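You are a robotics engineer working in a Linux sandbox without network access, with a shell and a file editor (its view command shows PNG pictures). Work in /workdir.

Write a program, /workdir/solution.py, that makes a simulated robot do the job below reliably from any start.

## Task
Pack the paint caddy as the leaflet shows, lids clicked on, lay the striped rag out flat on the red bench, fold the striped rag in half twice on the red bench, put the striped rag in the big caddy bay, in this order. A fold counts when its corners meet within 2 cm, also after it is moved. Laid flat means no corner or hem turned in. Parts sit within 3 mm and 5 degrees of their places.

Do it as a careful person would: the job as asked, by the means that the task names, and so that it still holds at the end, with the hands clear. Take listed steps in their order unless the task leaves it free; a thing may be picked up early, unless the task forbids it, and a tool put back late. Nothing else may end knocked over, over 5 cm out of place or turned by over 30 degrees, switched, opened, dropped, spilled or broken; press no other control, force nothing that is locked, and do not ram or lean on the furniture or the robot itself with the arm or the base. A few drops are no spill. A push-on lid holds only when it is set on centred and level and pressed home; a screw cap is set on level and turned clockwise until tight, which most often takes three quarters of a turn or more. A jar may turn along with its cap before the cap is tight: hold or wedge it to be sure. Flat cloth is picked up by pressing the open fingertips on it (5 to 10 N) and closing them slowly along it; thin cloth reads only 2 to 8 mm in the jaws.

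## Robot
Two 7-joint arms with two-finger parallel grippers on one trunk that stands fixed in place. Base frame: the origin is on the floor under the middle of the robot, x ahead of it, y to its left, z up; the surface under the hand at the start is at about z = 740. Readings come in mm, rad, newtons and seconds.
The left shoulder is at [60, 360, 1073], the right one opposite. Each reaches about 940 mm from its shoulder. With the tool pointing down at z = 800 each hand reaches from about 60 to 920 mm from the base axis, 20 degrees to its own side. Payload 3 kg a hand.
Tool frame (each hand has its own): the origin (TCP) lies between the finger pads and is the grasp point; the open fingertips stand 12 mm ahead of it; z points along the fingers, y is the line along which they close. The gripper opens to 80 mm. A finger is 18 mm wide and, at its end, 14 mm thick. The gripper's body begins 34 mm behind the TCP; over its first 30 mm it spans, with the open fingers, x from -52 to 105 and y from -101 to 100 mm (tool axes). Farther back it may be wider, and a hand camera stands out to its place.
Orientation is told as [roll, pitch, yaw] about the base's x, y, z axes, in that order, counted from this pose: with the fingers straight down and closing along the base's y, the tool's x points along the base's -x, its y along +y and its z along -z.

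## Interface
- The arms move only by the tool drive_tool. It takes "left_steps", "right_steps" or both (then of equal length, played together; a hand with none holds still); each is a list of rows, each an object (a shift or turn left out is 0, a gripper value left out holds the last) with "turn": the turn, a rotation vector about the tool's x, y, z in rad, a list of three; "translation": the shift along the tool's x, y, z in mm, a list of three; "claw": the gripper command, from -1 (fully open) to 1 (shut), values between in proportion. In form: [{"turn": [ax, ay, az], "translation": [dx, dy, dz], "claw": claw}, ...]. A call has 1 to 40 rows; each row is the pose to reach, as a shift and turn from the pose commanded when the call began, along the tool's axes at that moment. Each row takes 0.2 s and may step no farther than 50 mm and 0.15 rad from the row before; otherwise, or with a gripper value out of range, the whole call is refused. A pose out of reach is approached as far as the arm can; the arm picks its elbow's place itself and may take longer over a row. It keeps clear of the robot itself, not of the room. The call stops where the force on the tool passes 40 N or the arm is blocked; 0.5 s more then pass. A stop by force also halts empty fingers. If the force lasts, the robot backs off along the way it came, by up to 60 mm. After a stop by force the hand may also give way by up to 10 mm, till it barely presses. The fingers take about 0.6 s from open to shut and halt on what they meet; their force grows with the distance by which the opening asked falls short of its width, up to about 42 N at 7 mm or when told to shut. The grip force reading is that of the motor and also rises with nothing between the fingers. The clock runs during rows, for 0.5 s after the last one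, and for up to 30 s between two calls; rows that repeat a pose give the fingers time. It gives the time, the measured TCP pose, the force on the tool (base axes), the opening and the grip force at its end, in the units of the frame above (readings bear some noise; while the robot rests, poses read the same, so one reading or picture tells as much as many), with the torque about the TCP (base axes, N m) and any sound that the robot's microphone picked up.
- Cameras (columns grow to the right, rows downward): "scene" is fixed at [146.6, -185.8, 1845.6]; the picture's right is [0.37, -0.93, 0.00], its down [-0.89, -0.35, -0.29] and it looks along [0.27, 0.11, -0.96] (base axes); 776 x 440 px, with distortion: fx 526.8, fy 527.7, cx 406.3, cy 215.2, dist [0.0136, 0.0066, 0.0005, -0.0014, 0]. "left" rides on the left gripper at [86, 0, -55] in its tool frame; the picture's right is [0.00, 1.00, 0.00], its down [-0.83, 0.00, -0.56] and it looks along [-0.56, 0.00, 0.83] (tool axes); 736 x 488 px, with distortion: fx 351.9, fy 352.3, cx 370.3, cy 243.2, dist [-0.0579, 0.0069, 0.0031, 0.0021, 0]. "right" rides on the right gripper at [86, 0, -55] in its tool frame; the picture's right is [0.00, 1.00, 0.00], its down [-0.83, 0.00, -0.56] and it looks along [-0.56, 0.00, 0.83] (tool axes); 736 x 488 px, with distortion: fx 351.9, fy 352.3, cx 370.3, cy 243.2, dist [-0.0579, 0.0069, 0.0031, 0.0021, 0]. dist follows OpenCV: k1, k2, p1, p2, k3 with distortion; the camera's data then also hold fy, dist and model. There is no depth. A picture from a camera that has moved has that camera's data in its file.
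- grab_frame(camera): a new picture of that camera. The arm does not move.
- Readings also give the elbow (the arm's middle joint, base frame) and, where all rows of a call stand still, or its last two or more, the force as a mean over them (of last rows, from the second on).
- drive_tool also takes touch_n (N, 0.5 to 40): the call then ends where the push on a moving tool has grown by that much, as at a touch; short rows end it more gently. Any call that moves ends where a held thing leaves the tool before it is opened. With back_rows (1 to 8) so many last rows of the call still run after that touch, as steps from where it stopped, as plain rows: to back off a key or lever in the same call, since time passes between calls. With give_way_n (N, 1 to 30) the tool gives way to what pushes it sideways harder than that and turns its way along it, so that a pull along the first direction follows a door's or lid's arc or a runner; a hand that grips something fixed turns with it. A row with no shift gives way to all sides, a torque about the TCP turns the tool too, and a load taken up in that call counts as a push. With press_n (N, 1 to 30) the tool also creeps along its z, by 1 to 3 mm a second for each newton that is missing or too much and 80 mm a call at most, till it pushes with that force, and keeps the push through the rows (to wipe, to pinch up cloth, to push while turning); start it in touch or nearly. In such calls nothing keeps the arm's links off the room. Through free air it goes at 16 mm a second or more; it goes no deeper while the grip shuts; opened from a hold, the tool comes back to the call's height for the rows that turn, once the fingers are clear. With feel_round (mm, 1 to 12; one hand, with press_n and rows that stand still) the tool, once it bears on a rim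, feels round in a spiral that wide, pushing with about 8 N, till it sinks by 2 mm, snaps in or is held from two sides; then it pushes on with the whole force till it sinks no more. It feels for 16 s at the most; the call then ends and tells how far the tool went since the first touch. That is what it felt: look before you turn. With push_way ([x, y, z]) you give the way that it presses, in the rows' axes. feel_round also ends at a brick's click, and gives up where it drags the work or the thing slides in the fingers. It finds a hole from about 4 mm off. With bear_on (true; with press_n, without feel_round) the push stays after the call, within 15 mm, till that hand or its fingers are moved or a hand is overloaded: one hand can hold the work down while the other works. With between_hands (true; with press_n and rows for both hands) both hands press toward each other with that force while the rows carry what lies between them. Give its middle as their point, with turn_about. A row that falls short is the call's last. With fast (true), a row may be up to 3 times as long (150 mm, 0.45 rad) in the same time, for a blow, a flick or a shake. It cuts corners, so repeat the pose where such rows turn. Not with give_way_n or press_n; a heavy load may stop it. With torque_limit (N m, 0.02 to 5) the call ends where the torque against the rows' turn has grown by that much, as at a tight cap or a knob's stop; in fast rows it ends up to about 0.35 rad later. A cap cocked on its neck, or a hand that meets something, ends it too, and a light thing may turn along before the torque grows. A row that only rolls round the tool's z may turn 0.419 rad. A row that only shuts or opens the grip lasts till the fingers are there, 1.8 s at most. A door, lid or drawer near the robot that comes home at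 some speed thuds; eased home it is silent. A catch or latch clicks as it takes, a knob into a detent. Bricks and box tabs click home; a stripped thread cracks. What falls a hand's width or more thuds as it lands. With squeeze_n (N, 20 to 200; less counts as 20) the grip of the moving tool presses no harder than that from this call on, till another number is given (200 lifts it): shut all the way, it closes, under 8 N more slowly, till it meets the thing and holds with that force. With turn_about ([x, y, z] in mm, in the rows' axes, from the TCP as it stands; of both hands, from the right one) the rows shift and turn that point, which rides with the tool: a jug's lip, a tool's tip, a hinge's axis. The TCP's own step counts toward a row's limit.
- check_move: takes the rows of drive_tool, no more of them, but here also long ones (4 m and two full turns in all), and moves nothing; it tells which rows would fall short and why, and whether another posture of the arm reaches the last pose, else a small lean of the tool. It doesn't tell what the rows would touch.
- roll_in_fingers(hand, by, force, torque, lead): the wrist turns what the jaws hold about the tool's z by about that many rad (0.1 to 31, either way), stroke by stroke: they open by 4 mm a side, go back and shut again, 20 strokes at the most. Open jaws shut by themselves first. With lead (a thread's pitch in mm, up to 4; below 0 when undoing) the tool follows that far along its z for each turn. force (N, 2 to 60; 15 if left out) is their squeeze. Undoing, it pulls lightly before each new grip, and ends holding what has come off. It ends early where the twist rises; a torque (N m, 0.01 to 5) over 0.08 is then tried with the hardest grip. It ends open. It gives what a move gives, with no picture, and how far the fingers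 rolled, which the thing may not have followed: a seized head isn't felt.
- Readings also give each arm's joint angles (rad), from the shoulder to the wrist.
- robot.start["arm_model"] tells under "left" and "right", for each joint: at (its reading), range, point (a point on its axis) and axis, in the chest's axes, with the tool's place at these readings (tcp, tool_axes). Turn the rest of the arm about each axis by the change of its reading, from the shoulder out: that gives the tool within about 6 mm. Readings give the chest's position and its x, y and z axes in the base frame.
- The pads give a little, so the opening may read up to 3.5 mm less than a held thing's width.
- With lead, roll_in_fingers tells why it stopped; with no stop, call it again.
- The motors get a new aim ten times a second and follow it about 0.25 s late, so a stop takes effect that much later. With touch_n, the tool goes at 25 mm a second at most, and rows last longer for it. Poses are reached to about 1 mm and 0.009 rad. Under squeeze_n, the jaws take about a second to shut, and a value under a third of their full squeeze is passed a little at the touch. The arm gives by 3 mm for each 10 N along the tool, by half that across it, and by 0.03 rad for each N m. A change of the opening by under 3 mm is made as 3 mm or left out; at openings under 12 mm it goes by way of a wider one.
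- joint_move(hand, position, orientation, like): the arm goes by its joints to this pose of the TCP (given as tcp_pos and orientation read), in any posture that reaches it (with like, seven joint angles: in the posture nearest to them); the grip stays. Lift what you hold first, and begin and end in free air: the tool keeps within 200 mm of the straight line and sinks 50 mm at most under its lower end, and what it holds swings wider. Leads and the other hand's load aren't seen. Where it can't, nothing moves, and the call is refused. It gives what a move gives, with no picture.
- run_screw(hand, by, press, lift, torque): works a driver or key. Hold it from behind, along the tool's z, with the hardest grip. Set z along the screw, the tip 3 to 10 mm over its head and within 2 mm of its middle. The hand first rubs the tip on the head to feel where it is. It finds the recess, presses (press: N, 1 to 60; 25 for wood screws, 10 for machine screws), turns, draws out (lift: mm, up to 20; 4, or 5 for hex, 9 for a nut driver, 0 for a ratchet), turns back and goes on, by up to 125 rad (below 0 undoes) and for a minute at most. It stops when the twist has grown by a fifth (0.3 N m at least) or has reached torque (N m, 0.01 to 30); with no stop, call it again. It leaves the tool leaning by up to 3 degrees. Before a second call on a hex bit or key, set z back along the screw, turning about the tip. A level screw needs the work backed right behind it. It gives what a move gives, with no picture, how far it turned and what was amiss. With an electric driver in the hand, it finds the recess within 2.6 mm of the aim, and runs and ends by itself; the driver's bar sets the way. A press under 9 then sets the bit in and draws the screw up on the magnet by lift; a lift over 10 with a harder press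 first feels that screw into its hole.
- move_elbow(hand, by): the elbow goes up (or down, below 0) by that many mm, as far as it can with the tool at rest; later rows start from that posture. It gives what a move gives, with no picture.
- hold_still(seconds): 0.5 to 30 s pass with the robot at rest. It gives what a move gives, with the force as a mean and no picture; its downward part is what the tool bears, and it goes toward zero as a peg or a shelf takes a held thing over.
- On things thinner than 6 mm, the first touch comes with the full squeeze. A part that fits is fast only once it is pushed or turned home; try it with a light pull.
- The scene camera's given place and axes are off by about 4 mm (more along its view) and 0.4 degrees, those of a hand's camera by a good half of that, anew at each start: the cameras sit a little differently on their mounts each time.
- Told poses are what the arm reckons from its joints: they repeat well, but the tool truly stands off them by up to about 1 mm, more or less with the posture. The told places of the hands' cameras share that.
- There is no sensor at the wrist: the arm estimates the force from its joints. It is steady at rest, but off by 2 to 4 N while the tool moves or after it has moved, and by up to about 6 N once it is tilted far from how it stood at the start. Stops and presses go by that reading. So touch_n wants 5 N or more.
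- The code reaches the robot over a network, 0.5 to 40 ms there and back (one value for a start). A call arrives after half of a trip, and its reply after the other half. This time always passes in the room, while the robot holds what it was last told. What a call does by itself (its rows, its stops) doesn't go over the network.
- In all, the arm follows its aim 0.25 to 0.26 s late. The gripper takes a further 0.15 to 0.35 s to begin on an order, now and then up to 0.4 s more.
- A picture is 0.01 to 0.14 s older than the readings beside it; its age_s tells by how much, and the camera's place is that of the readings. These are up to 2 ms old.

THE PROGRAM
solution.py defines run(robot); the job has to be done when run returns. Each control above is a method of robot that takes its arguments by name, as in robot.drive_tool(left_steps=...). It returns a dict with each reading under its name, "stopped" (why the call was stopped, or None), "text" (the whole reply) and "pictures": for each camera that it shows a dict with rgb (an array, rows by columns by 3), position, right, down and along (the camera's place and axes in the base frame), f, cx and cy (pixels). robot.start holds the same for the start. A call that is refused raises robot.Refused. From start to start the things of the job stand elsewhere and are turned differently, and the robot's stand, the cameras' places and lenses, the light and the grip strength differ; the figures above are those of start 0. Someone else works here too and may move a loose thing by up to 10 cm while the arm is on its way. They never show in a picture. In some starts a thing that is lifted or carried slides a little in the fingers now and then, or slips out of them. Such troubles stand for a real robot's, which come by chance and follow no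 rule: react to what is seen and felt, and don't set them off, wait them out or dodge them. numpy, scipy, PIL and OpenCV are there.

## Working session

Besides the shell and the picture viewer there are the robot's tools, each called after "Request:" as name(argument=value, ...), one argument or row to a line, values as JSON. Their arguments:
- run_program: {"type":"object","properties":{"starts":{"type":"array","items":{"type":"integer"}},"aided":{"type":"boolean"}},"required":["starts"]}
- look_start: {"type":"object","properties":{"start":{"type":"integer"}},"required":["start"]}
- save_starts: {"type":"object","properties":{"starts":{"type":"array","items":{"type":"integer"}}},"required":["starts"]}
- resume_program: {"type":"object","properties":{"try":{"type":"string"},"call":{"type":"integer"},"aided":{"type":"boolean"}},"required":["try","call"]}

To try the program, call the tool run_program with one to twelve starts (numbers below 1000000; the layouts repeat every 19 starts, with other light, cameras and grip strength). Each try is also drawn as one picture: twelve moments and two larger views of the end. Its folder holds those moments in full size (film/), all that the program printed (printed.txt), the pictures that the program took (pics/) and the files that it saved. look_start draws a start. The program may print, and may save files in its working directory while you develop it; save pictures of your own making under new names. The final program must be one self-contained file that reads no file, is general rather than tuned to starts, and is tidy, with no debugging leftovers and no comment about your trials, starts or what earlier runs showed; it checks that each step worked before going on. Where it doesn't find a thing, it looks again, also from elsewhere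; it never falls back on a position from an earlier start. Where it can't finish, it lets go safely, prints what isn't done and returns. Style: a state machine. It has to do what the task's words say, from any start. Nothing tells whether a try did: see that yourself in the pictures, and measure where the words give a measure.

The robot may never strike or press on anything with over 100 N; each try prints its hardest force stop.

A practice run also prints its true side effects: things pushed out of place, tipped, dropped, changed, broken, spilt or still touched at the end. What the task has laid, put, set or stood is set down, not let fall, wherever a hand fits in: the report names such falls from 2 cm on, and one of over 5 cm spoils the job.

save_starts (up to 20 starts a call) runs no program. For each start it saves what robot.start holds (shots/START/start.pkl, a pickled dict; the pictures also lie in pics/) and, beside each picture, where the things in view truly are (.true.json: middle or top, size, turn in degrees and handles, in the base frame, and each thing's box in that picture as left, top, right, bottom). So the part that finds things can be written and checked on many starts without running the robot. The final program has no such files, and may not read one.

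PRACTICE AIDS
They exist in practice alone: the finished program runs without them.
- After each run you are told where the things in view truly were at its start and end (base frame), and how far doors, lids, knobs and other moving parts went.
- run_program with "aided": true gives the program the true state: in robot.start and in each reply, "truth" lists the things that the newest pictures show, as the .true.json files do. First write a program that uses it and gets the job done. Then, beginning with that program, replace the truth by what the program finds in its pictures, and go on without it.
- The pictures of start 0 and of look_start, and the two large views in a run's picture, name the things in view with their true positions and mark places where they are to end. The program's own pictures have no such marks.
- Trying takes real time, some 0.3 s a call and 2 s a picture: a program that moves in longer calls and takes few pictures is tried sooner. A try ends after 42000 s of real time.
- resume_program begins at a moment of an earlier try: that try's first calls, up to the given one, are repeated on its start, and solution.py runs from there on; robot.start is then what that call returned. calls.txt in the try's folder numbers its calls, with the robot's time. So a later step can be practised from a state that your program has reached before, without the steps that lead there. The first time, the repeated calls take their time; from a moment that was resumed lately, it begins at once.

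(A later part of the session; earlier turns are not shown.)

Request:
run_program(
  starts=[264,256,257,258,259,267,261,263,268,269,270,271],
  aided=true,
)

```text
start 264: the program ran to its end; ended at 702 s after 452 calls; force stops 0; side effects: none; picture: runs/066_start264/film.png
truly, at the start (base frame, mm): green sample pot middle [748.0, 242.0, 771.0], turned 158.0 degrees; blue sample pot middle [475.0, 402.0, 771.0], turned 145.0 degrees; yellow sample pot middle [527.0, 277.0, 771.0], turned 54.0 degrees; orange sample pot middle [660.0, 217.0, 771.0], turned 18.0 degrees; sash brush middle [602.0, -63.0, 748.0], turned -92.0 degrees; green pot lid middle [400.0, 292.0, 747.0], turned -88.0 degrees; blue pot lid middle [457.0, 79.0, 747.0], turned 70.0 degrees; yellow pot lid middle [645.0, 404.0, 747.0], turned 23.0 degrees; orange pot lid middle [478.0, 188.0, 747.0], turned 1.0 degrees; striped rag middle [679.0, 84.0, 759.0], its own corners [[565.0, 83.0, 741.0], [657.0, 145.0, 743.0], [843.0, 122.0, 741.0], [709.0, -20.0, 741.0]], 26% lying open; red bench top [720.0, -25.0, 740.0], turned -90.0 degrees; big caddy bay top [565.0, -231.0, 746.0], turned -90.0 degrees; paint caddy middle [565.0, -300.0, 758.0], turned -90.0 degrees; leaflet middle [867.0, -251.0, 873.0], turned -87.0 degrees
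truly, at the end (base frame, mm): green sample pot middle [463.0, -374.0, 777.0], turned 159.0 degrees; blue sample pot middle [532.0, -373.0, 777.0], turned 146.0 degrees; yellow sample pot middle [600.0, -373.0, 777.0], turned 56.0 degrees; orange sample pot middle [668.0, -373.0, 777.0], turned 17.0 degrees; sash brush middle [565.0, -437.0, 768.0], turned -90.0 degrees; green pot lid middle [463.0, -374.0, 806.0], turned -87.0 degrees; blue pot lid middle [532.0, -373.0, 806.0], turned 71.0 degrees; yellow pot lid middle [600.0, -373.0, 806.0], turned 28.0 degrees; orange pot lid middle [668.0, -373.0, 806.0], turned 1.0 degrees; striped rag middle [570.0, -231.0, 751.0], its own corners [[679.0, -168.0, 747.0], [660.0, -170.0, 750.0], [668.0, -164.0, 747.0], [679.0, -188.0, 756.0]], 26% lying open; red bench top [720.0, -25.0, 740.0], turned -90.0 degrees; big caddy bay top [565.0, -230.0, 746.0], turned -90.0 degrees; paint caddy middle [565.0, -299.0, 758.0], turned -90.0 degrees; leaflet middle [867.0, -251.0, 873.0], turned -87.0 degrees

start 256: the program ran to its end; ended at 823 s after 459 calls; force stops 0; side effects: none; picture: runs/066_start256/film.png
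truly, at the start (base frame, mm): green sample pot middle [479.0, 191.0, 771.0], turned -9.0 degrees; blue sample pot middle [604.0, 316.0, 771.0], turned -62.0 degrees; yellow sample pot middle [380.0, 408.0, 771.0], turned -61.0 degrees; orange sample pot middle [456.0, 80.0, 771.0], turned 76.0 degrees; sash brush middle [486.0, -114.0, 748.0], turned -90.0 degrees; green pot lid middle [582.0, 219.0, 747.0], turned -164.0 degrees; blue pot lid middle [461.0, -21.0, 747.0], turned -41.0 degrees; yellow pot lid middle [524.0, 443.0, 747.0], turned -158.0 degrees; orange pot lid middle [459.0, 313.0, 747.0], turned 36.0 degrees; striped rag middle [631.0, 46.0, 756.0], its own corners [[511.0, 56.0, 741.0], [593.0, 109.0, 742.0], [786.0, 87.0, 741.0], [678.0, -31.0, 777.0]], 23% lying open; red bench top [670.0, -75.0, 740.0], turned -90.0 degrees; big caddy bay top [515.0, -281.0, 746.0], turned -90.0 degrees; paint caddy middle [515.0, -350.0, 758.0], turned -90.0 degrees; leaflet middle [778.0, -428.0, 873.0], turned -91.0 degrees
truly, at the end (base frame, mm): green sample pot middle [413.0, -424.0, 777.0], turned -10.0 degrees; blue sample pot middle [482.0, -424.0, 777.0], turned -63.0 degrees; yellow sample pot middle [549.0, -424.0, 777.0], turned -60.0 degrees; orange sample pot middle [618.0, -425.0, 777.0], turned 76.0 degrees; sash brush middle [516.0, -488.0, 768.0], turned -90.0 degrees; green pot lid middle [413.0, -424.0, 806.0], turned -176.0 degrees; blue pot lid middle [482.0, -424.0, 806.0], turned -54.0 degrees; yellow pot lid middle [549.0, -424.0, 806.0], turned -169.0 degrees; orange pot lid middle [618.0, -425.0, 806.0], turned 25.0 degrees; striped rag middle [528.0, 352.0, 755.0], its own corners [[582.0, 290.0, 741.0], [539.0, 505.0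, 741.0], [507.0, 449.0, 742.0], [566.0, 315.0, 741.0]], 24% lying open; red bench top [670.0, -75.0, 740.0], turned -90.0 degrees; big caddy bay top [515.0, -281.0, 746.0], turned -90.0 degrees

start 257: the program ran to its end; ended at 1256 s after 973 calls; force stops 7, the hardest at 62 N; side effects: none; picture: runs/066_start257/film.png
truly, at the start (base frame, mm): green sample pot middle [347.0, 362.0, 771.0], turned -130.0 degrees; blue sample pot middle [376.0, 481.0, 771.0], turned 117.0 degrees; yellow sample pot middle [636.0, 238.0, 771.0], turned 118.0 degrees; orange sample pot middle [482.0, 472.0, 771.0], turned 11.0 degrees; sash brush middle [406.0, -22.0, 748.0], turned 115.0 degrees; green pot lid middle [337.0, 269.0, 747.0], turned -8.0 degrees; blue pot lid middle [379.0, 97.0, 747.0], turned 55.0 degrees; yellow pot lid middle [503.0, 225.0, 747.0], turned 122.0 degrees; orange pot lid middle [356.0, 186.0, 747.0], turned -83.0 degrees; striped rag middle [581.0, 96.0, 756.0], its own corners [[461.0, 106.0, 741.0], [542.0, 159.0, 742.0], [736.0, 137.0, 741.0], [628.0, 19.0, 777.0]], 23% lying open; red bench top [620.0, -25.0, 740.0], turned -90.0 degrees; big caddy bay top [465.0, -231.0, 746.0], turned -90.0 degrees; paint caddy middle [465.0, -300.0, 758.0], turned -90.0 degrees; leaflet middle [755.0, -344.0, 873.0], turned -90.0 degrees
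truly, at the end (base frame, mm): green sample pot middle [365.0, -389.0, 777.0], turned -126.0 degrees; blue sample pot middle [433.0, -389.0, 777.0], turned 124.0 degrees; yellow sample pot middle [502.0, -387.0, 777.0], turned 121.0 degrees; orange sample pot middle [570.0, -387.0, 777.0], turned 14.0 degrees; sash brush middle [469.0, -451.0, 768.0], turned -88.0 degrees; green pot lid middle [365.0, -389.0, 806.0], turned -62.0 degrees; blue pot lid middle [433.0, -389.0, 806.0], turned 79.0 degrees; yellow pot lid middle [502.0, -387.0, 806.0], turned 180.0 degrees; orange pot lid middle [570.0, -387.0, 806.0], turned -78.0 degrees; striped rag middle [466.0, -272.0, 752.0], its own corners [[569.0, -194.0, 749.0], [555.0, -190.0, 756.0], [536.0, -207.0, 752.0], [567.0, -196.0, 747.0]], 24% lying open; red bench top [620.0, -25.0, 740.0], turned -90.0 degrees; big caddy bay top [464.0, -244.0, 746.0], turned -89.0 degrees; paint caddy middle [465.0, -313.0, 758.0], turned -89.0 degrees; leaflet middle [755.0, -344.0, 873.0], turned -90.0 degrees

start 258: the program ran to its end; ended at 932 s after 605 calls; force stops 0; side effects: none; picture: runs/066_start258/film.png
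truly, at the start (base frame, mm): green sample pot middle [474.0, 282.0, 771.0], turned 70.0 degrees; blue sample pot middle [694.0, 164.0, 771.0], turned 98.0 degrees; yellow sample pot middle [354.0, 274.0, 771.0], turned 61.0 degrees; orange sample pot middle [591.0, 254.0, 771.0], turned -137.0 degrees; sash brush middle [383.0, -32.0, 748.0], turned 179.0 degrees; green pot lid middle [384.0, 176.0, 747.0], turned 130.0 degrees; blue pot lid middle [295.0, 27.0, 747.0], turned 126.0 degrees; yellow pot lid middle [479.0, 426.0, 747.0], turned 64.0 degrees; orange pot lid middle [539.0, -80.0, 747.0], turned -43.0 degrees; striped rag middle [581.0, 46.0, 756.0], its own corners [[461.0, 56.0, 741.0], [542.0, 109.0, 742.0], [736.0, 87.0, 741.0], [628.0, -31.0, 777.0]], 23% lying open; red bench top [620.0, -75.0, 740.0], turned -90.0 degrees; big caddy bay top [465.0, -281.0, 746.0], turned -90.0 degrees; paint caddy middle [465.0, -350.0, 758.0], turned -90.0 degrees; leaflet middle [806.0, -305.0, 873.0], turned -104.0 degrees
truly, at the end (base frame, mm): green sample pot middle [362.0, -424.0, 777.0], turned -102.0 degrees; blue sample pot middle [431.0, -423.0, 777.0], turned 101.0 degrees; yellow sample pot middle [500.0, -424.0, 777.0], turned 94.0 degrees; orange sample pot middle [568.0, -424.0, 777.0], turned -138.0 degrees; sash brush middle [466.0, -489.0, 768.0], turned -90.0 degrees; green pot lid middle [362.0, -424.0, 806.0], turned 127.0 degrees; blue pot lid middle [431.0, -423.0, 806.0], turned 125.0 degrees; yellow pot lid middle [500.0, -424.0, 806.0], turned 62.0 degrees; orange pot lid middle [568.0, -424.0, 806.0], turned -83.0 degrees; striped rag middle [464.0, -279.0, 750.0], its own corners [[564.0, -215.0, 748.0], [567.0, -217.0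, 749.0], [571.0, -225.0, 752.0], [566.0, -217.0, 747.0]], 26% lying open; red bench top [620.0, -75.0, 740.0], turned -90.0 degrees; big caddy bay top [465.0, -280.0, 746.0], turned -90.0 degrees; paint caddy middle [465.0, -349.0, 758.0], turned -90.0 degrees; leaflet middle [806.0, -305.0, 873.0], turned -104.0 degrees

start 259: the program ran to its end; ended at 2062 s after 1710 calls; force stops 0; side effects: none; picture: runs/066_start259/film.png
truly, at the start (base frame, mm): green sample pot middle [500.0, 158.0, 771.0], turned -104.0 degrees; blue sample pot middle [618.0, 233.0, 771.0], turned 66.0 degrees; yellow sample pot middle [598.0, 116.0, 771.0], turned -61.0 degrees; orange sample pot middle [497.0, 266.0, 771.0], turned -168.0 degrees; sash brush middle [562.0, -145.0, 748.0], turned -86.0 degrees; green pot lid middle [463.0, 66.0, 747.0], turned -178.0 degrees; blue pot lid middle [382.0, -3.0, 747.0], turned -178.0 degrees; yellow pot lid middle [382.0, 168.0, 747.0], turned -109.0 degrees; orange pot lid middle [391.0, 294.0, 747.0], turned -88.0 degrees; striped rag middle [616.0, -42.0, 755.0], its own corners [[494.0, -19.0, 741.0], [579.0, 28.0, 741.0], [743.0, 23.0, 741.0], [742.0, -171.0, 741.0]], 29% lying open; red bench top [670.0, -125.0, 740.0], turned -90.0 degrees; big caddy bay top [515.0, -331.0, 746.0], turned -90.0 degrees; paint caddy middle [515.0, -400.0, 758.0], turned -90.0 degrees; leaflet middle [852.0, -313.0, 873.0], turned -94.0 degrees
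truly, at the end (base frame, mm): green sample pot middle [413.0, -475.0, 777.0], turned -103.0 degrees; blue sample pot middle [483.0, -473.0, 777.0], turned 59.0 degrees; yellow sample pot middle [550.0, -474.0, 777.0], turned -58.0 degrees; orange sample pot middle [619.0, -475.0, 777.0], turned -169.0 degrees; sash brush middle [523.0, -368.0, 754.0], turned 91.0 degrees; green pot lid middle [413.0, -475.0, 806.0], turned -156.0 degrees; blue pot lid middle [483.0, -473.0, 806.0], turned 173.0 degrees; yellow pot lid middle [550.0, -474.0, 806.0], turned -107.0 degrees; orange pot lid middle [619.0, -475.0, 806.0], turned -88.0 degrees; striped rag middle [616.0, -43.0, 754.0], its own corners [[497.0, -21.0, 741.0], [579.0, 28.0, 741.0], [743.0, 23.0, 741.0], [751.0, -173.0, 741.0]], 31% lying open; red bench top [670.0, -125.0, 740.0], turned -90.0 degrees; big caddy bay top [515.0, -331.0, 746.0], turned -90.0 degrees; paint caddy middle [515.0, -400.0, 758.0], turned -90.0 degrees; leaflet middle [852.0, -313.0, 873.0], turned -94.0 degrees

start 267: the program ran to its end; ended at 1095 s after 643 calls; force stops 1, the hardest at 56 N; side effects: none; picture: runs/066_start267/film.png
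truly, at the start (base frame, mm): green sample pot middle [632.0, 400.0, 771.0], turned -92.0 degrees; blue sample pot middle [524.0, 255.0, 771.0], turned -157.0 degrees; yellow sample pot middle [427.0, 444.0, 771.0], turned 98.0 degrees; orange sample pot middle [537.0, 433.0, 771.0], turned 160.0 degrees; sash brush middle [528.0, -28.0, 748.0], turned -82.0 degrees; green pot lid middle [312.0, 297.0, 747.0], turned -93.0 degrees; blue pot lid middle [353.0, 16.0, 747.0], turned 166.0 degrees; yellow pot lid middle [422.0, 313.0, 747.0], turned 36.0 degrees; orange pot lid middle [395.0, 158.0, 747.0], turned 141.0 degrees; striped rag middle [640.0, 79.0, 759.0], its own corners [[523.0, 75.0, 741.0], [598.0, 146.0, 741.0], [760.0, 135.0, 741.0], [674.0, -33.0, 741.0]], 25% lying open; red bench top [620.0, -25.0, 740.0], turned -90.0 degrees; big caddy bay top [465.0, -231.0, 746.0], turned -90.0 degrees; leaflet middle [794.0, -333.0, 873.0], turned -100.0 degrees; paint caddy middle [465.0, -300.0, 758.0], turned -90.0 degrees
truly, at the end (base frame, mm): green sample pot middle [363.0, -373.0, 777.0], turned -92.0 degrees; blue sample pot middle [430.0, -373.0, 777.0], turned -157.0 degrees; yellow sample pot middle [498.0, -373.0, 777.0], turned 99.0 degrees; orange sample pot middle [567.0, -375.0, 777.0], turned 164.0 degrees; sash brush middle [465.0, -437.0, 768.0], turned -91.0 degrees; green pot lid middle [363.0, -373.0, 806.0], turned -94.0 degrees; blue pot lid middle [430.0, -373.0, 806.0], turned 166.0 degrees; yellow pot lid middle [498.0, -373.0, 806.0], turned 35.0 degrees; orange pot lid middle [567.0, -375.0, 806.0], turned 144.0 degrees; striped rag middle [463.0, -235.0, 750.0], its own corners [[564.0, -175.0, 747.0], [564.0, -172.0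, 759.0], [572.0, -167.0, 753.0], [567.0, -171.0, 750.0]], 26% lying open; red bench top [620.0, -25.0, 740.0], turned -90.0 degrees; big caddy bay top [466.0, -230.0, 746.0], turned -90.0 degrees; paint caddy middle [465.0, -299.0, 758.0], turned -90.0 degrees; leaflet middle [794.0, -333.0, 873.0], turned -100.0 degrees

start 261: the program ran to its end; ended at 622 s after 377 calls; force stops 1, the hardest at 40 N; side effects: none; picture: runs/066_start261/film.png
truly, at the start (base frame, mm): green sample pot middle [766.0, 357.0, 771.0], turned 48.0 degrees; blue sample pot middle [401.0, 142.0, 771.0], turned 3.0 degrees; yellow sample pot middle [485.0, 227.0, 771.0], turned -152.0 degrees; orange sample pot middle [407.0, 424.0, 771.0], turned -97.0 degrees; sash brush middle [474.0, -41.0, 748.0], turned -179.0 degrees; green pot lid middle [392.0, 244.0, 747.0], turned -120.0 degrees; blue pot lid middle [655.0, 274.0, 747.0], turned 152.0 degrees; yellow pot lid middle [625.0, 414.0, 747.0], turned 149.0 degrees; orange pot lid middle [403.0, -79.0, 747.0], turned -96.0 degrees; striped rag middle [631.0, 46.0, 756.0], its own corners [[511.0, 56.0, 741.0], [593.0, 109.0, 742.0], [786.0, 87.0, 741.0], [678.0, -31.0, 777.0]], 23% lying open; red bench top [670.0, -75.0, 740.0], turned -90.0 degrees; big caddy bay top [515.0, -281.0, 746.0], turned -90.0 degrees; paint caddy middle [515.0, -350.0, 758.0], turned -90.0 degrees; leaflet middle [840.0, -385.0, 873.0], turned -98.0 degrees
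truly, at the end (base frame, mm): green sample pot middle [413.0, -424.0, 777.0], turned 48.0 degrees; blue sample pot middle [480.0, -423.0, 777.0], turned 4.0 degrees; yellow sample pot middle [549.0, -424.0, 777.0], turned -148.0 degrees; orange sample pot middle [618.0, -423.0, 777.0], turned -100.0 degrees; sash brush middle [514.0, -486.0, 768.0], turned -89.0 degrees; green pot lid middle [413.0, -424.0, 806.0], turned -125.0 degrees; blue pot lid middle [480.0, -423.0, 806.0], turned 152.0 degrees; yellow pot lid middle [549.0, -424.0, 806.0], turned 149.0 degrees; orange pot lid middle [618.0, -423.0, 806.0], turned -98.0 degrees; striped rag middle [517.0, -288.0, 750.0], its own corners [[620.0, -215.0, 752.0], [615.0, -209.0, 753.0], [623.0, -233.0, 752.0], [619.0, -215.0, 750.0]], 26% lying open; red bench top [670.0, -75.0, 740.0], turned -90.0 degrees; big caddy bay top [515.0, -280.0, 746.0], turned -90.0 degrees; paint caddy middle [515.0, -349.0, 758.0], turned -90.0 degrees; leaflet middle [840.0, -385.0, 873.0], turned -98.0 degrees

start 263: the program ran to its end; ended at 712 s after 420 calls; force stops 0; side effects: none; picture: runs/066_start263/film.png
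truly, at the start (base frame, mm): green sample pot middle [728.0, 128.0, 771.0], turned 36.0 degrees; blue sample pot middle [487.0, 106.0, 771.0], turned -89.0 degrees; yellow sample pot middle [514.0, 263.0, 771.0], turned -94.0 degrees; orange sample pot middle [611.0, 190.0, 771.0], turned 124.0 degrees; sash brush middle [615.0, -186.0, 748.0], turned -84.0 degrees; green pot lid middle [428.0, 211.0, 747.0], turned -63.0 degrees; blue pot lid middle [530.0, -100.0, 747.0], turned 18.0 degrees; yellow pot lid middle [624.0, 292.0, 747.0], turned 100.0 degrees; orange pot lid middle [432.0, -90.0, 747.0], turned 167.0 degrees; striped rag middle [699.0, 21.0, 758.0], its own corners [[577.0, 34.0, 741.0], [664.0, 85.0, 741.0], [828.0, 89.0, 741.0], [697.0, 5.0, 786.0]], 22% lying open; red bench top [720.0, -125.0, 740.0], turned -90.0 degrees; big caddy bay top [565.0, -331.0, 746.0], turned -90.0 degrees; paint caddy middle [565.0, -400.0, 758.0], turned -90.0 degrees; leaflet middle [885.0, -395.0, 873.0], turned -99.0 degrees
truly, at the end (base frame, mm): green sample pot middle [463.0, -473.0, 777.0], turned 34.0 degrees; blue sample pot middle [532.0, -473.0, 777.0], turned -87.0 degrees; yellow sample pot middle [600.0, -473.0, 777.0], turned -91.0 degrees; orange sample pot middle [668.0, -473.0, 777.0], turned 123.0 degrees; sash brush middle [565.0, -536.0, 768.0], turned -90.0 degrees; green pot lid middle [463.0, -473.0, 806.0], turned -64.0 degrees; blue pot lid middle [532.0, -473.0, 806.0], turned 18.0 degrees; yellow pot lid middle [600.0, -473.0, 806.0], turned 101.0 degrees; orange pot lid middle [668.0, -473.0, 806.0], turned 166.0 degrees; striped rag middle [567.0, -329.0, 750.0], its own corners [[671.0, -266.0, 749.0], [671.0, -254.0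, 755.0], [670.0, -271.0, 756.0], [669.0, -263.0, 748.0]], 26% lying open; red bench top [720.0, -125.0, 740.0], turned -90.0 degrees; big caddy bay top [565.0, -330.0, 746.0], turned -90.0 degrees; paint caddy middle [565.0, -399.0, 758.0], turned -90.0 degrees; leaflet middle [885.0, -395.0, 873.0], turned -99.0 degrees

start 268: the program ran to its end; ended at 848 s after 526 calls; force stops 0; side effects: none; picture: runs/066_start268/film.png
truly, at the start (base frame, mm): green sample pot middle [553.0, 485.0, 771.0], turned -116.0 degrees; blue sample pot middle [442.0, 314.0, 771.0], turned 169.0 degrees; yellow sample pot middle [570.0, 288.0, 771.0], turned -168.0 degrees; orange sample pot middle [464.0, 459.0, 771.0], turned -19.0 degrees; sash brush middle [495.0, 10.0, 748.0], turned -112.0 degrees; green pot lid middle [351.0, 315.0, 747.0], turned 71.0 degrees; blue pot lid middle [330.0, 97.0, 747.0], turned 6.0 degrees; yellow pot lid middle [344.0, 529.0, 747.0], turned 48.0 degrees; orange pot lid middle [370.0, 209.0, 747.0], turned -10.0 degrees; striped rag middle [627.0, 158.0, 759.0], its own corners [[521.0, 162.0, 741.0], [625.0, 207.0, 741.0], [793.0, 192.0, 741.0], [614.0, 206.0, 794.0]], 23% lying open; red bench top [620.0, 25.0, 740.0], turned -90.0 degrees; big caddy bay top [465.0, -181.0, 746.0], turned -90.0 degrees; leaflet middle [796.0, -240.0, 873.0], turned -98.0 degrees; paint caddy middle [465.0, -250.0, 758.0], turned -90.0 degrees
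truly, at the end (base frame, mm): green sample pot middle [363.0, -326.0, 777.0], turned -117.0 degrees; blue sample pot middle [431.0, -325.0, 777.0], turned 168.0 degrees; yellow sample pot middle [499.0, -325.0, 777.0], turned -168.0 degrees; orange sample pot middle [568.0, -324.0, 777.0], turned -18.0 degrees; sash brush middle [465.0, -389.0, 768.0], turned -90.0 degrees; green pot lid middle [363.0, -326.0, 806.0], turned 71.0 degrees; blue pot lid middle [431.0, -325.0, 806.0], turned 5.0 degrees; yellow pot lid middle [499.0, -325.0, 806.0], turned 49.0 degrees; orange pot lid middle [568.0, -324.0, 806.0], turned -10.0 degrees; striped rag middle [467.0, -189.0, 751.0], its own corners [[579.0, -132.0, 756.0], [568.0, -137.0, 752.0], [571.0, -135.0, 747.0], [578.0, -155.0, 751.0]], 26% lying open; red bench top [620.0, 25.0, 740.0], turned -90.0 degrees; big caddy bay top [464.0, -181.0, 746.0], turned -90.0 degrees; paint caddy middle [465.0, -250.0, 758.0], turned -90.0 degrees; leaflet middle [796.0, -240.0, 873.0], turned -98.0 degrees

start 269: the program ran to its end; ended at 665 s after 388 calls; force stops 1, the hardest at 40 N; side effects: none; picture: runs/066_start269/film.png
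truly, at the start (base frame, mm): green sample pot middle [781.0, 149.0, 771.0], turned 31.0 degrees; blue sample pot middle [662.0, 273.0, 771.0], turned 81.0 degrees; yellow sample pot middle [461.0, 351.0, 771.0], turned 9.0 degrees; orange sample pot middle [683.0, 396.0, 771.0], turned 23.0 degrees; sash brush middle [480.0, -120.0, 748.0], turned -95.0 degrees; green pot lid middle [471.0, 227.0, 747.0], turned -72.0 degrees; blue pot lid middle [413.0, 7.0, 747.0], turned 142.0 degrees; yellow pot lid middle [369.0, 367.0, 747.0], turned -109.0 degrees; orange pot lid middle [376.0, 132.0, 747.0], turned -89.0 degrees; striped rag middle [654.0, 35.0, 754.0], its own corners [[534.0, 38.0, 741.0], [630.0, 97.0, 741.0], [784.0, 94.0, 741.0], [808.0, -44.0, 745.0]], 28% lying open; red bench top [670.0, -75.0, 740.0], turned -90.0 degrees; big caddy bay top [515.0, -281.0, 746.0], turned -90.0 degrees; paint caddy middle [515.0, -350.0, 758.0], turned -90.0 degrees; leaflet middle [845.0, -353.0, 873.0], turned -98.0 degrees
truly, at the end (base frame, mm): green sample pot middle [413.0, -425.0, 777.0], turned 33.0 degrees; blue sample pot middle [480.0, -425.0, 777.0], turned 79.0 degrees; yellow sample pot middle [551.0, -426.0, 777.0], turned 10.0 degrees; orange sample pot middle [617.0, -426.0, 777.0], turned 23.0 degrees; sash brush middle [516.0, -490.0, 768.0], turned -91.0 degrees; green pot lid middle [413.0, -425.0, 806.0], turned -72.0 degrees; blue pot lid middle [480.0, -425.0, 806.0], turned 141.0 degrees; yellow pot lid middle [551.0, -426.0, 806.0], turned -109.0 degrees; orange pot lid middle [617.0, -426.0, 806.0], turned -89.0 degrees; striped rag middle [518.0, -286.0, 750.0], its own corners [[624.0, -219.0, 747.0], [619.0, -214.0, 752.0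], [621.0, -209.0, 750.0], [619.0, -217.0, 748.0]], 25% lying open; red bench top [670.0, -75.0, 740.0], turned -90.0 degrees; big caddy bay top [515.0, -282.0, 746.0], turned -90.0 degrees; paint caddy middle [515.0, -351.0, 758.0], turned -90.0 degrees; leaflet middle [845.0, -353.0, 873.0], turned -98.0 degrees

start 270: the program ran to its end; ended at 812 s after 484 calls; force stops 0; side effects: none; picture: runs/066_start270/film.png
truly, at the start (base frame, mm): green sample pot middle [681.0, 237.0, 771.0], turned -92.0 degrees; blue sample pot middle [508.0, 75.0, 771.0], turned 86.0 degrees; yellow sample pot middle [443.0, 447.0, 771.0], turned -145.0 degrees; orange sample pot middle [589.0, 295.0, 771.0], turned -28.0 degrees; sash brush middle [582.0, -127.0, 748.0], turned -87.0 degrees; green pot lid middle [570.0, 171.0, 747.0], turned 64.0 degrees; blue pot lid middle [472.0, -10.0, 747.0], turned -112.0 degrees; yellow pot lid middle [438.0, 229.0, 747.0], turned 106.0 degrees; orange pot lid middle [616.0, 415.0, 747.0], turned -107.0 degrees; striped rag middle [681.0, 46.0, 756.0], its own corners [[561.0, 56.0, 741.0], [642.0, 109.0, 742.0], [836.0, 87.0, 741.0], [728.0, -31.0, 777.0]], 23% lying open; red bench top [720.0, -75.0, 740.0], turned -90.0 degrees; big caddy bay top [565.0, -281.0, 746.0], turned -90.0 degrees; paint caddy middle [565.0, -350.0, 758.0], turned -90.0 degrees; leaflet middle [850.0, -331.0, 873.0], turned -82.0 degrees
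truly, at the end (base frame, mm): green sample pot middle [464.0, -424.0, 777.0], turned -92.0 degrees; blue sample pot middle [531.0, -423.0, 777.0], turned 84.0 degrees; yellow sample pot middle [599.0, -424.0, 777.0], turned -146.0 degrees; orange sample pot middle [668.0, -424.0, 777.0], turned -30.0 degrees; sash brush middle [565.0, -488.0, 768.0], turned -89.0 degrees; green pot lid middle [464.0, -424.0, 806.0], turned 109.0 degrees; blue pot lid middle [531.0, -423.0, 806.0], turned -114.0 degrees; yellow pot lid middle [599.0, -424.0, 806.0], turned 105.0 degrees; orange pot lid middle [668.0, -424.0, 806.0], turned -106.0 degrees; striped rag middle [567.0, -280.0, 750.0], its own corners [[665.0, -215.0, 750.0], [664.0, -221.0, 747.0], [665.0, -225.0, 747.0], [672.0, -218.0, 757.0]], 26% lying open; red bench top [720.0, -75.0, 740.0], turned -90.0 degrees; big caddy bay top [565.0, -280.0, 746.0], turned -90.0 degrees; paint caddy middle [565.0, -349.0, 758.0], turned -90.0 degrees; leaflet middle [850.0, -331.0, 873.0], turned -82.0 degrees

start 271: the program ran to its end; ended at 608 s after 387 calls; force stops 0; side effects: none; picture: runs/066_start271/film.png
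truly, at the start (base frame, mm): green sample pot middle [407.0, 326.0, 771.0], turned -139.0 degrees; blue sample pot middle [515.0, 496.0, 771.0], turned -39.0 degrees; yellow sample pot middle [701.0, 390.0, 771.0], turned -10.0 degrees; orange sample pot middle [664.0, 276.0, 771.0], turned -111.0 degrees; sash brush middle [525.0, -55.0, 748.0], turned 75.0 degrees; green pot lid middle [538.0, 240.0, 747.0], turned -62.0 degrees; blue pot lid middle [489.0, 83.0, 747.0], turned 46.0 degrees; yellow pot lid middle [531.0, 371.0, 747.0], turned -18.0 degrees; orange pot lid middle [428.0, 213.0, 747.0], turned -63.0 degrees; striped rag middle [681.0, 96.0, 756.0], its own corners [[561.0, 106.0, 741.0], [643.0, 159.0, 742.0], [836.0, 137.0, 741.0], [728.0, 19.0, 777.0]], 23% lying open; red bench top [720.0, -25.0, 740.0], turned -90.0 degrees; big caddy bay top [565.0, -231.0, 746.0], turned -90.0 degrees; paint caddy middle [565.0, -300.0, 758.0], turned -90.0 degrees; leaflet middle [921.0, -229.0, 873.0], turned -97.0 degrees
truly, at the end (base frame, mm): blue sample pot middle [530.0, -374.0, 777.0], turned -39.0 degrees; yellow sample pot middle [599.0, -375.0, 777.0], turned -12.0 degrees; orange sample pot middle [668.0, -374.0, 777.0], turned -110.0 degrees; sash brush middle [566.0, -439.0, 768.0], turned -90.0 degrees; green pot lid middle [462.0, -374.0, 806.0], turned -73.0 degrees; blue pot lid middle [530.0, -374.0, 806.0], turned 46.0 degrees; yellow pot lid middle [599.0, -375.0, 806.0], turned -18.0 degrees; orange pot lid middle [668.0, -374.0, 806.0], turned -62.0 degrees; striped rag middle [566.0, -238.0, 750.0], its own corners [[676.0, -175.0, 755.0], [666.0, -172.0, 747.0], [667.0, -168.0, 749.0], [674.0, -170.0, 748.0]], 26% lying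 open; red bench top [720.0, -25.0, 740.0], turned -90.0 degrees; big caddy bay top [565.0, -231.0, 746.0], turned -90.0 degrees; paint caddy middle [565.0, -300.0, 758.0], turned -90.0 degrees; leaflet middle [921.0, -229.0, 873.0], turned -97.0 degrees
```

```bash
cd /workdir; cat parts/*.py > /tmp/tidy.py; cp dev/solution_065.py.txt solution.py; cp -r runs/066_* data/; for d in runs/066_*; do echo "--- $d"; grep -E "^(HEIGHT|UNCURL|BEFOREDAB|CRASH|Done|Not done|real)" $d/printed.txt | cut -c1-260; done
```

```text
--- runs/066_start256
CRASH Traceback (most recent call last): | File "solution.py", line 2766, in run | try: _run(spy) | File "solution.py", line 2672, in run | state = run_states(site, folding, state) | File "solution.py", line 2719, in run_states | return _rs(site, {k: wrap_(k, 
real 2155
--- runs/066_start257
BEFOREDAB [[9, -1, 2], [3, -10, 7], [32, -3, 10], [10, -3, 1]] # 892
UNCURL bench (0.0, (11, -15), 20) [[5, -2, 3], [-3, -14, 10], [22, -5, 5], [7, -5, 1]] -> [[9, -1, 3], [1, -12, 8], [27, -3, 5], [10, -3, 1]] top [27.9, 3.1, 0.1] # 885 897
HEIGHT left 13.0 true [[6, -2, 3], [-1, -12, 8], [24, -3, 5], [8, -4, 1]] top [25.72, 2.98, 0.03] misfit 25.3 # 908
BEFOREDAB [[349, -20, 9], [345, -33, 17], [360, -54, 12], [351, -21, 7]] # 957
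HEIGHT right 13.5 true [[1, 2, 3], [-4, -12, 10], [12, -32, 6], [3, 0, 1]] top [7.45, 22.25, -0.22] misfit 73.2 # 972
Done: the caddy is packed, and the rag lies folded in its big bay.
real 2415
--- runs/066_start258
BEFOREDAB [[11, -7, 3], [11, -3, 3], [149, -121, 25], [11, -7, 1]] # 487
UNCURL bench (-0.78, (11, -11), 16) [[2, 0, 3], [2, 0, 4], [147, -117, 25], [2, 0, 1]] -> [[10, -7, 3], [8, -2, 2], [150, -121, 25], [10, -7, 1]] top [7.2, 2.9, 0.1] # 480 492
HEIGHT left 7.5 true [[4, -7, 3], [3, -3, 2], [147, -120, 25], [4, -7, 1]] top [6.93, 0.95, 0.06] misfit 9.6 # 503
BEFOREDAB [[22, 1, 3], [22, 5, 3], [152, -127, 25], [22, 1, 1]] # 510
UNCURL bench (0.0, (14, -18), 14) [[4, -7, 3], [3, -3, 2], [147, -120, 25], [4, -7, 1]] -> [[23, 2, 3], [22, 6, 3], [152, -127, 25], [23, 1, 1]] top [6.9, 0.9, 0.1] # 503 515
HEIGHT left 7.0 true [[3, -6, 3], [1, -3, 3], [146, -121, 25], [3, -7, 1]] top [6.44, 0.8, 0.06] misfit 6.8 # 519
BEFOREDAB [[1, -6, 3], [-1, -23, 3], [144, -119, 25], [1, -7, 1]] # 526
UNCURL bench (-1.57, (14, -12), 16) [[3, -6, 3], [1, -3, 3], [146, -121, 25], [3, -7, 1]] -> [[1, -4, 3], [-2, -9, 3], [144, -119, 25], [2, -5, 1]] top [6.4, 0.8, 0.1] # 519 531
HEIGHT left 6.5 true [[2, -2, 3], [0, -7, 3], [147, -115, 25], [3, -3, 1]] top [4.92, -0.97, 0.03] misfit 14.5 # 535
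BEFOREDAB [[6, 3, 3], [7, 2, 4], [148, -113, 25], [6, 3, 1]] # 542
UNCURL bench (0.0, (11, -15), 20) [[2, -2, 3], [0, -7, 3], [147, -115, 25], [3, -3, 1]] -> [[3, 4, 3], [4, 3, 4], [148, -113, 25], [3, 3, 1]] top [4.9, -1.0, 0.0] # 535 547
HEIGHT left 10.0 true [[1, -3, 3], [2, -4, 4], [147, -118, 25], [1, -4, 1]] top [5.27, 1.32, 0.05] misfit 7.7 # 551
BEFOREDAB [[266, -69, 62], [266, -65, 63], [273, -60, 65], [264, -67, 58]] # 573
HEIGHT right 14.5 true [[-1, -9, 2], [2, -6, 3], [10, -4, 13], [0, -7, 1]] top [9.62, 1.24, 0.01] misfit 13.1 # 588
BEFOREDAB [[9, -14, 2], [10, -12, 3], [18, -10, 5], [10, -12, 1]] # 595
UNCURL bay (-0.78, (11, -11), 16) [[-1, -9, 2], [2, -6, 3], [10, -4, 13], [0, -7, 1]] -> [[8, -13, 2], [10, -10, 3], [18, -6, 6], [10, -11, 1]] top [9.6, 1.2, 0.0] # 588 600
HEIGHT right 10.5 true [[0, -11, 2], [2, -8, 3], [10, -3, 6], [2, -9, 1]] top [7.74, -0.32, 0.0] misfit 13.9 # 604
Done: the caddy is packed, and the rag lies folded in its big bay.
real 1999
--- runs/066_start259
CRASH Traceback (most recent call last): | File "solution.py", line 2766, in run | try: _run(spy) | File "solution.py", line 2671, in run | state = run_states(site, packing, State.SURVEY) | File "solution.py", line 2719, in run_states | return _rs(site, {k: wr
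real 2357
--- runs/066_start261
HEIGHT left 11.5 true [[12, -3, 5], [1, -10, 2], [28, -2, 5], [12, -4, 4]] top [26.84, 2.32, 0.04] misfit 26.1 # 355
BEFOREDAB [[335, -17, 12], [329, -22, 12], [353, -15, 12], [335, -18, 10]] # 368
HEIGHT right 13.5 true [[5, -7, 6], [-1, -12, 7], [23, -5, 6], [5, -8, 4]] top [23.28, 5.87, 0.07] misfit 26.3 # 376
Done: the caddy is packed, and the rag lies folded in its big bay.
real 1440
--- runs/066_start263
BEFOREDAB [[20, -1, 2], [5, -4, 7], [28, -3, 6], [17, -6, 1]] # 366
UNCURL bench (0.0, (11, -15), 20) [[17, -2, 2], [3, -4, 5], [17, -3, 13], [14, -6, 1]] -> [[19, -1, 2], [5, -4, 6], [20, -4, 8], [17, -6, 1]] top [14.6, 0.4, 0.0] # 359 371
HEIGHT left 12.5 true [[17, 0, 1], [3, -2, 6], [18, -3, 8], [15, -5, 1]] top [15.33, 2.14, 0.03] misfit 16.1 # 382
BEFOREDAB [[264, -98, 37], [254, -107, 45], [268, -97, 54], [263, -101, 37]] # 404
HEIGHT right 11.5 true [[13, -3, 3], [1, -3, 9], [18, -4, 10], [10, -5, 2]] top [16.76, 0.52, 0.04] misfit 18.7 # 419
Done: the caddy is packed, and the rag lies folded in its big bay.
real 1716
--- runs/066_start264
HEIGHT left 19.5 true [[6, 0, 3], [13, -18, 3], [18, -6, 1], [20, -2, 17]] top [18.21, 3.62, 0.04] misfit 19.5 # 371
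BEFOREDAB [[340, 2, 10], [336, -17, 12], [331, -8, 7], [361, -5, 25]] # 420
HEIGHT right 19.5 true [[7, 2, 3], [8, -17, 6], [1, -9, 1], [30, -2, 19]] top [23.58, 0.2, -0.07] misfit 40.4 # 435
BEFOREDAB [[10, -1, 1], [14, -19, 4], [6, -11, 1], [29, 0, 8]] # 442
UNCURL bay (-0.78, (11, -11), 16) [[7, 2, 3], [8, -17, 6], [1, -9, 1], [30, -2, 19]] -> [[10, 1, 1], [14, -18, 4], [7, -11, 1], [30, 2, 10]] top [23.6, 0.2, -0.1] # 435 447
HEIGHT right 10.0 true [[11, 2, 1], [14, -17, 4], [8, -10, 1], [31, 3, 10]] top [24.93, -6.41, -0.03] misfit 28.9 # 451
Done: the caddy is packed, and the rag lies folded in its big bay.
real 1603
--- runs/066_start267
BEFOREDAB [[22, -5, 1], [22, -13, 17], [9, -1, 8], [18, -4, 5]] # 479
UNCURL bench (0.0, (11, -15), 20) [[13, -6, 1], [15, -16, 20], [0, -4, 10], [9, -7, 5]] -> [[22, -5, 1], [22, -13, 18], [9, -1, 8], [17, -4, 5]] top [13.2, 11.6, 0.0] # 472 484
HEIGHT left 19.5 true [[12, -6, 1], [14, -14, 19], [0, -3, 8], [8, -6, 5]] top [15.23, 12.79, 0.05] misfit 17.7 # 495
BEFOREDAB [[21, -13, 1], [22, -16, 13], [9, -10, 8], [17, -14, 5]] # 502
UNCURL bench (-0.78, (11, -11), 16) [[12, -6, 1], [14, -14, 19], [0, -3, 8], [8, -6, 5]] -> [[20, -12, 1], [21, -14, 14], [9, -8, 8], [16, -13, 5]] top [15.2, 12.8, 0.1] # 495 507
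HEIGHT left 12.0 true [[13, -7, 1], [14, -9, 14], [2, -4, 8], [9, -8, 5]] top [14.17, 1.98, 0.05] misfit 12.4 # 511
BEFOREDAB [[29, -2, 1], [35, -5, 11], [18, 2, 7], [25, -2, 4]] # 518
UNCURL bench (0.0, (14, -18), 14) [[13, -7, 1], [14, -9, 14], [2, -4, 8], [9, -8, 5]] -> [[30, -2, 1], [30, -4, 12], [18, 3, 7], [25, -2, 4]] top [14.2, 2.0, 0.1] # 511 523
HEIGHT left 14.5 true [[13, -8, 1], [13, -10, 12], [0, -4, 7], [8, -8, 4]] top [12.64, 1.84, 0.03] misfit 10.9 # 527
BEFOREDAB [[12, -8, 1], [15, -7, 16], [4, -6, 12], [9, -7, 5]] # 534
UNCURL bench (-1.57, (14, -12), 16) [[13, -8, 1], [13, -10, 12], [0, -4, 7], [8, -8, 4]] -> [[12, -8, 1], [15, -5, 17], [2, -5, 10], [9, -7, 5]] top [12.6, 1.8, 0.0] # 527 539
HEIGHT left 17.5 true [[11, -8, 1], [15, -5, 17], [2, -5, 10], [8, -8, 5]] top [12.79, 1.59, 0.01] misfit 13.2 # 543
BEFOREDAB [[299, 8, 7], [304, -6, 26], [291, 9, 19], [295, 9, 14]] # 556
HEIGHT right 18.0 true [[9, -9, 1], [12, -23, 20], [3, -6, 13], [6, -7, 8]] top [9.87, 19.05, 0.0] misfit 21.0 # 571
BEFOREDAB [[16, -6, 1], [22, -18, 10], [8, -2, 11], [13, -3, 7]] # 578
UNCURL bay (0.0, (11, -15), 20) [[9, -9, 1], [12, -23, 20], [3, -6, 13], [6, -7, 8]] -> [[16, -6, 1], [18, -19, 16], [8, -2, 11], [12, -3, 7]] top [9.9, 19.0, 0.0] # 571 583
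HEIGHT right 17.0 true [[9, -8, 1], [11, -21, 16], [0, -5, 11], [5, -5, 7]] top [7.41, 17.81, -0.02] misfit 19.4 # 587
BEFOREDAB [[18, -17, 1], [18, -18, 12], [10, -11, 7], [15, -14, 5]] # 594
UNCURL bay (-0.78, (11, -11), 16) [[9, -8, 1], [11, -21, 16], [0, -5, 11], [5, -5, 7]] -> [[18, -17, 1], [17, -18, 13], [10, -10, 7], [14, -14, 5]] top [7.4, 17.8, -0.0] # 587 599
HEIGHT right 10.5 true [[9, -12, 1], [8, -14, 13], [1, -7, 7], [6, -10, 5]] top [6.17, 7.86, 0.0] misfit 11.8 # 610
BEFOREDAB [[24, -8, 1], [26, -9, 11], [15, -1, 6], [20, -5, 4]] # 617
UNCURL bay (0.0, (14, -18), 14) [[9, -12, 1], [8, -14, 13], [1, -7, 7], [6, -10, 5]] -> [[24, -8, 1], [24, -10, 16], [15, 0, 7], [20, -5, 5]] top [6.2, 7.9, 0.0] # 610 622
HEIGHT right 13.5 true [[9, -12, 1], [9, -14, 16], [-1, -5, 7], [4, -9, 5]] top [4.35, 7.5, -0.02] misfit 9.4 # 626
BEFOREDAB [[5, -16, 1], [12, -25, 8], [-4, -9, 7], [1, -13, 5]] # 633
UNCURL bay (-1.57, (14, -12), 16) [[9, -12, 1], [9, -14, 16], [-1, -5, 7], [4, -9, 5]] -> [[5, -15, 1], [2, -16, 13], [-4, -8, 7], [1, -13, 4]] top [4.3, 7.5, -0.0] # 626 638
HEIGHT right 10.5 true [[8, -8, 1], [5, -8, 13], [-1, -1, 7], [3, -6, 4]] top [2.02, 1.44, -0.04] misfit 12.1 # 642
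Done: the caddy is packed, and the rag lies folded in its big bay.
real 2657
--- runs/066_start268
HEIGHT left 25.0 true [[-3, -3, 12], [7, -5, 8], [4, 2, 1], [24, -14, 26]] top [10.26, 10.67, -0.04] misfit 17.9 # 385
BEFOREDAB [[7, -10, 6], [18, -13, 4], [14, -7, 1], [23, -21, 18]] # 392
UNCURL bench (-0.78, (11, -11), 16) [[-3, -3, 12], [7, -5, 8], [4, 2, 1], [24, -14, 26]] -> [[6, -8, 5], [18, -12, 4], [14, -6, 1], [21, -20, 17]] top [10.3, 10.7, -0.0] # 385 397
HEIGHT left 11.0 true [[-1, -5, 5], [11, -9, 4], [7, -3, 1], [14, -16, 17]] top [9.93, -4.66, -0.02] misfit 8.7 # 401
BEFOREDAB [[13, 2, 4], [24, -3, 4], [21, 3, 1], [29, -12, 12]] # 408
UNCURL bench (0.0, (14, -18), 14) [[-1, -5, 5], [11, -9, 4], [7, -3, 1], [14, -16, 17]] -> [[12, 4, 5], [22, -1, 4], [20, 5, 1], [28, -9, 17]] top [9.9, -4.7, -0.0] # 401 413
HEIGHT left 10.5 true [[0, -2, 5], [10, -6, 4], [8, 0, 1], [16, -14, 17]] top [10.46, -6.21, -0.02] misfit 10.8 # 417
BEFOREDAB [[-1, -5, 5], [10, -9, 4], [7, -4, 1], [13, -20, 14]] # 424
UNCURL bench (-1.57, (14, -12), 16) [[0, -2, 5], [10, -6, 4], [8, 0, 1], [16, -14, 17]] -> [[-1, -4, 6], [9, -9, 4], [7, -3, 1], [14, -18, 16]] top [10.5, -6.2, -0.0] # 417 429
HEIGHT left 15.5 true [[-1, 1, 6], [9, -5, 4], [7, 1, 1], [14, -14, 16]] top [8.83, 5.76, -0.04] misfit 15.5 # 433
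BEFOREDAB [[278, -30, 66], [278, -36, 54], [274, -35, 54], [292, -33, 54]] # 455
HEIGHT right 13.5 true [[0, -3, 10], [6, -11, 7], [3, -8, 1], [16, -12, 18]] top [11.51, -3.05, 0.01] misfit 11.9 # 470
BEFOREDAB [[11, 2, 7], [17, -7, 5], [13, -4, 1], [29, -10, 15]] # 477
UNCURL bay (0.0, (11, -15), 20) [[0, -3, 10], [6, -11, 7], [3, -8, 1], [16, -12, 18]] -> [[10, 2, 7], [16, -6, 5], [12, -4, 1], [28, -8, 16]] top [11.5, -3.1, 0.0] # 470 482
HEIGHT right 13.0 true [[0, -2, 7], [6, -10, 5], [3, -8, 1], [18, -10, 16]] top [9.83, -2.69, 0.0] misfit 11.8 # 486
BEFOREDAB [[12, -6, 13], [17, -16, 8], [13, -12, 1], [28, -16, 9]] # 493
UNCURL bay (-0.78, (11, -11), 16) [[0, -2, 7], [6, -10, 5], [3, -8, 1], [18, -10, 16]] -> [[11, -4, 11], [16, -14, 7], [13, -11, 1], [25, -12, 8]] top [9.8, -2.7, 0.0] # 486 498
HEIGHT right 13.5 true [[5, 0, 12], [10, -9, 7], [7, -7, 1], [18, -5, 9]] top [8.1, -1.21, 0.0] misfit 10.3 # 509
BEFOREDAB [[17, 4, 8], [22, -5, 5], [19, -2, 1], [32, -9, 45]] # 516
UNCURL bay (0.0, (14, -18), 14) [[5, 0, 12], [10, -9, 7], [7, -7, 1], [18, -5, 9]] -> [[15, 6, 9], [21, -4, 6], [18, -1, 1], [33, -10, 56]] top [8.1, -1.2, 0.0] # 509 521
HEIGHT right 19.0 true [[2, -9, 10], [8, -19, 6], [6, -16, 1], [24, -6, 5]] top [5.7, -0.6, -0.05] misfit 24.3 # 525
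Done: the caddy is packed, and the rag lies folded in its big bay.
real 2077
--- runs/066_start269
BEFOREDAB [[28, 3, 1], [22, -5, 5], [13, 0, 4], [25, -2, 1]] # 349
UNCURL bench (0.0, (14, -18), 14) [[17, 3, 1], [11, -5, 6], [2, -1, 5], [15, -4, 2]] -> [[27, 3, 1], [22, -2, 5], [13, 0, 4], [25, -2, 2]] top [13.0, 2.3, 0.0] # 342 354
HEIGHT left 8.0 true [[13, 0, 1], [7, -4, 5], [-2, -3, 4], [10, -4, 2]] top [9.79, -0.81, -0.01] misfit 11.9 # 365
BEFOREDAB [[328, 1, 7], [323, -4, 12], [318, -2, 10], [326, -4, 8]] # 378
HEIGHT right 9.5 true [[8, 0, 1], [3, -5, 6], [-2, -3, 4], [6, -5, 2]] top [5.57, 1.22, 0.0] misfit 6.6 # 386
Done: the caddy is packed, and the rag lies folded in its big bay.
real 1527
--- runs/066_start270
HEIGHT left 18.5 true [[1, -3, 9], [12, -4, 1], [17, 0, 1], [17, -4, 19]] top [11.35, 1.83, -0.01] misfit 13.9 # 391
BEFOREDAB [[318, -8, 17], [323, -9, 8], [327, -6, 7], [328, -9, 25]] # 404
HEIGHT right 18.5 true [[-2, -2, 11], [3, -3, 2], [7, 0, 1], [8, -3, 19]] top [1.41, 0.75, -0.02] misfit 2.2 # 412
BEFOREDAB [[6, -1, 8], [13, -1, 1], [18, 1, 1], [16, -3, 17]] # 419
UNCURL bay (0.0, (14, -18), 14) [[-2, -2, 11], [3, -3, 2], [7, 0, 1], [8, -3, 19]] -> [[7, 0, 9], [13, 0, 1], [18, 1, 1], [17, 0, 18]] top [1.4, 0.8, -0.0] # 412 424
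HEIGHT right 16.0 true [[-3, -6, 9], [3, -6, 1], [8, -4, 1], [7, -5, 18]] top [2.3, -1.05, -0.03] misfit 9.1 # 428
BEFOREDAB [[-4, -13, 6], [3, -13, 1], [7, -11, 1], [3, -9, 11]] # 435
UNCURL bay (-1.57, (14, -12), 16) [[-3, -6, 9], [3, -6, 1], [8, -4, 1], [7, -5, 18]] -> [[-4, -12, 7], [3, -13, 1], [7, -11, 1], [6, -6, 17]] top [2.3, -1.0, -0.0] # 428 440
HEIGHT right 15.5 true [[-2, -10, 7], [4, -11, 1], [9, -8, 1], [8, -3, 17]] top [4.51, -0.01, -0.02] misfit 8.3 # 444
BEFOREDAB [[6, -5, 6], [13, -6, 1], [18, -4, 1], [13, -2, 15]] # 451
UNCURL bay (0.0, (11, -15), 20) [[-2, -10, 7], [4, -11, 1], [9, -8, 1], [8, -3, 17]] -> [[6, -4, 7], [13, -5, 1], [18, -4, 1], [12, -1, 17]] top [4.5, -0.0, -0.0] # 444 456
HEIGHT right 16.0 true [[4, -8, 8], [11, -10, 1], [15, -9, 1], [10, -7, 17]] top [5.91, 1.69, 0.0] misfit 11.4 # 467
BEFOREDAB [[12, -14, 5], [18, -15, 1], [23, -13, 1], [16, -10, 10]] # 474
UNCURL bay (-0.78, (11, -11), 16) [[4, -8, 8], [11, -10, 1], [15, -9, 1], [10, -7, 17]] -> [[12, -13, 4], [18, -14, 1], [22, -13, 1], [15, -6, 11]] top [5.9, 1.7, 0.0] # 467 479
HEIGHT right 9.5 true [[6, -10, 4], [12, -11, 1], [16, -10, 1], [8, -3, 11]] top [3.68, -2.68, -0.01] misfit 9.0 # 483
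Done: the caddy is packed, and the rag lies folded in its big bay.
real 2007
--- runs/066_start271
HEIGHT left 14.0 true [[12, -3, 13], [8, -9, 1], [4, -9, 3], [2, -4, 5]] top [12.47, 3.28, 0.01] misfit 16.3 # 333
BEFOREDAB [[324, -6, 24], [319, -14, 7], [315, -13, 9], [315, -9, 12]] # 346
HEIGHT right 19.0 true [[9, -1, 18], [4, -9, 1], [0, -8, 3], [0, -4, 6]] top [6.25, 2.22, 0.02] misfit 13.8 # 354
BEFOREDAB [[7, 0, 10], [4, -10, 1], [1, -10, 3], [2, -3, 3]] # 361
UNCURL bay (-1.57, (14, -12), 16) [[9, -1, 18], [4, -9, 1], [0, -8, 3], [0, -4, 6]] -> [[7, 1, 12], [5, -10, 1], [1, -9, 3], [3, -2, 4]] top [6.2, 2.2, 0.0] # 354 366
HEIGHT right 14.5 true [[5, 2, 12], [3, -9, 1], [-1, -8, 3], [1, -1, 4]] top [7.97, 1.79, 0.02] misfit 11.0 # 370
BEFOREDAB [[17, 4, 7], [13, -6, 1], [9, -5, 3], [11, 2, 2]] # 377
UNCURL bay (0.0, (11, -15), 20) [[5, 2, 12], [3, -9, 1], [-1, -8, 3], [1, -1, 4]] -> [[16, 5, 9], [13, -5, 1], [9, -4, 3], [11, 3, 2]] top [8.0, 1.8, 0.0] # 370 382
HEIGHT right 11.0 true [[6, -1, 9], [3, -11, 1], [-1, -11, 3], [1, -3, 2]] top [7.75, 2.49, 0.02] misfit 16.0 # 386
Done: the caddy is packed, and the rag lies folded in its big bay.
real 1435
```

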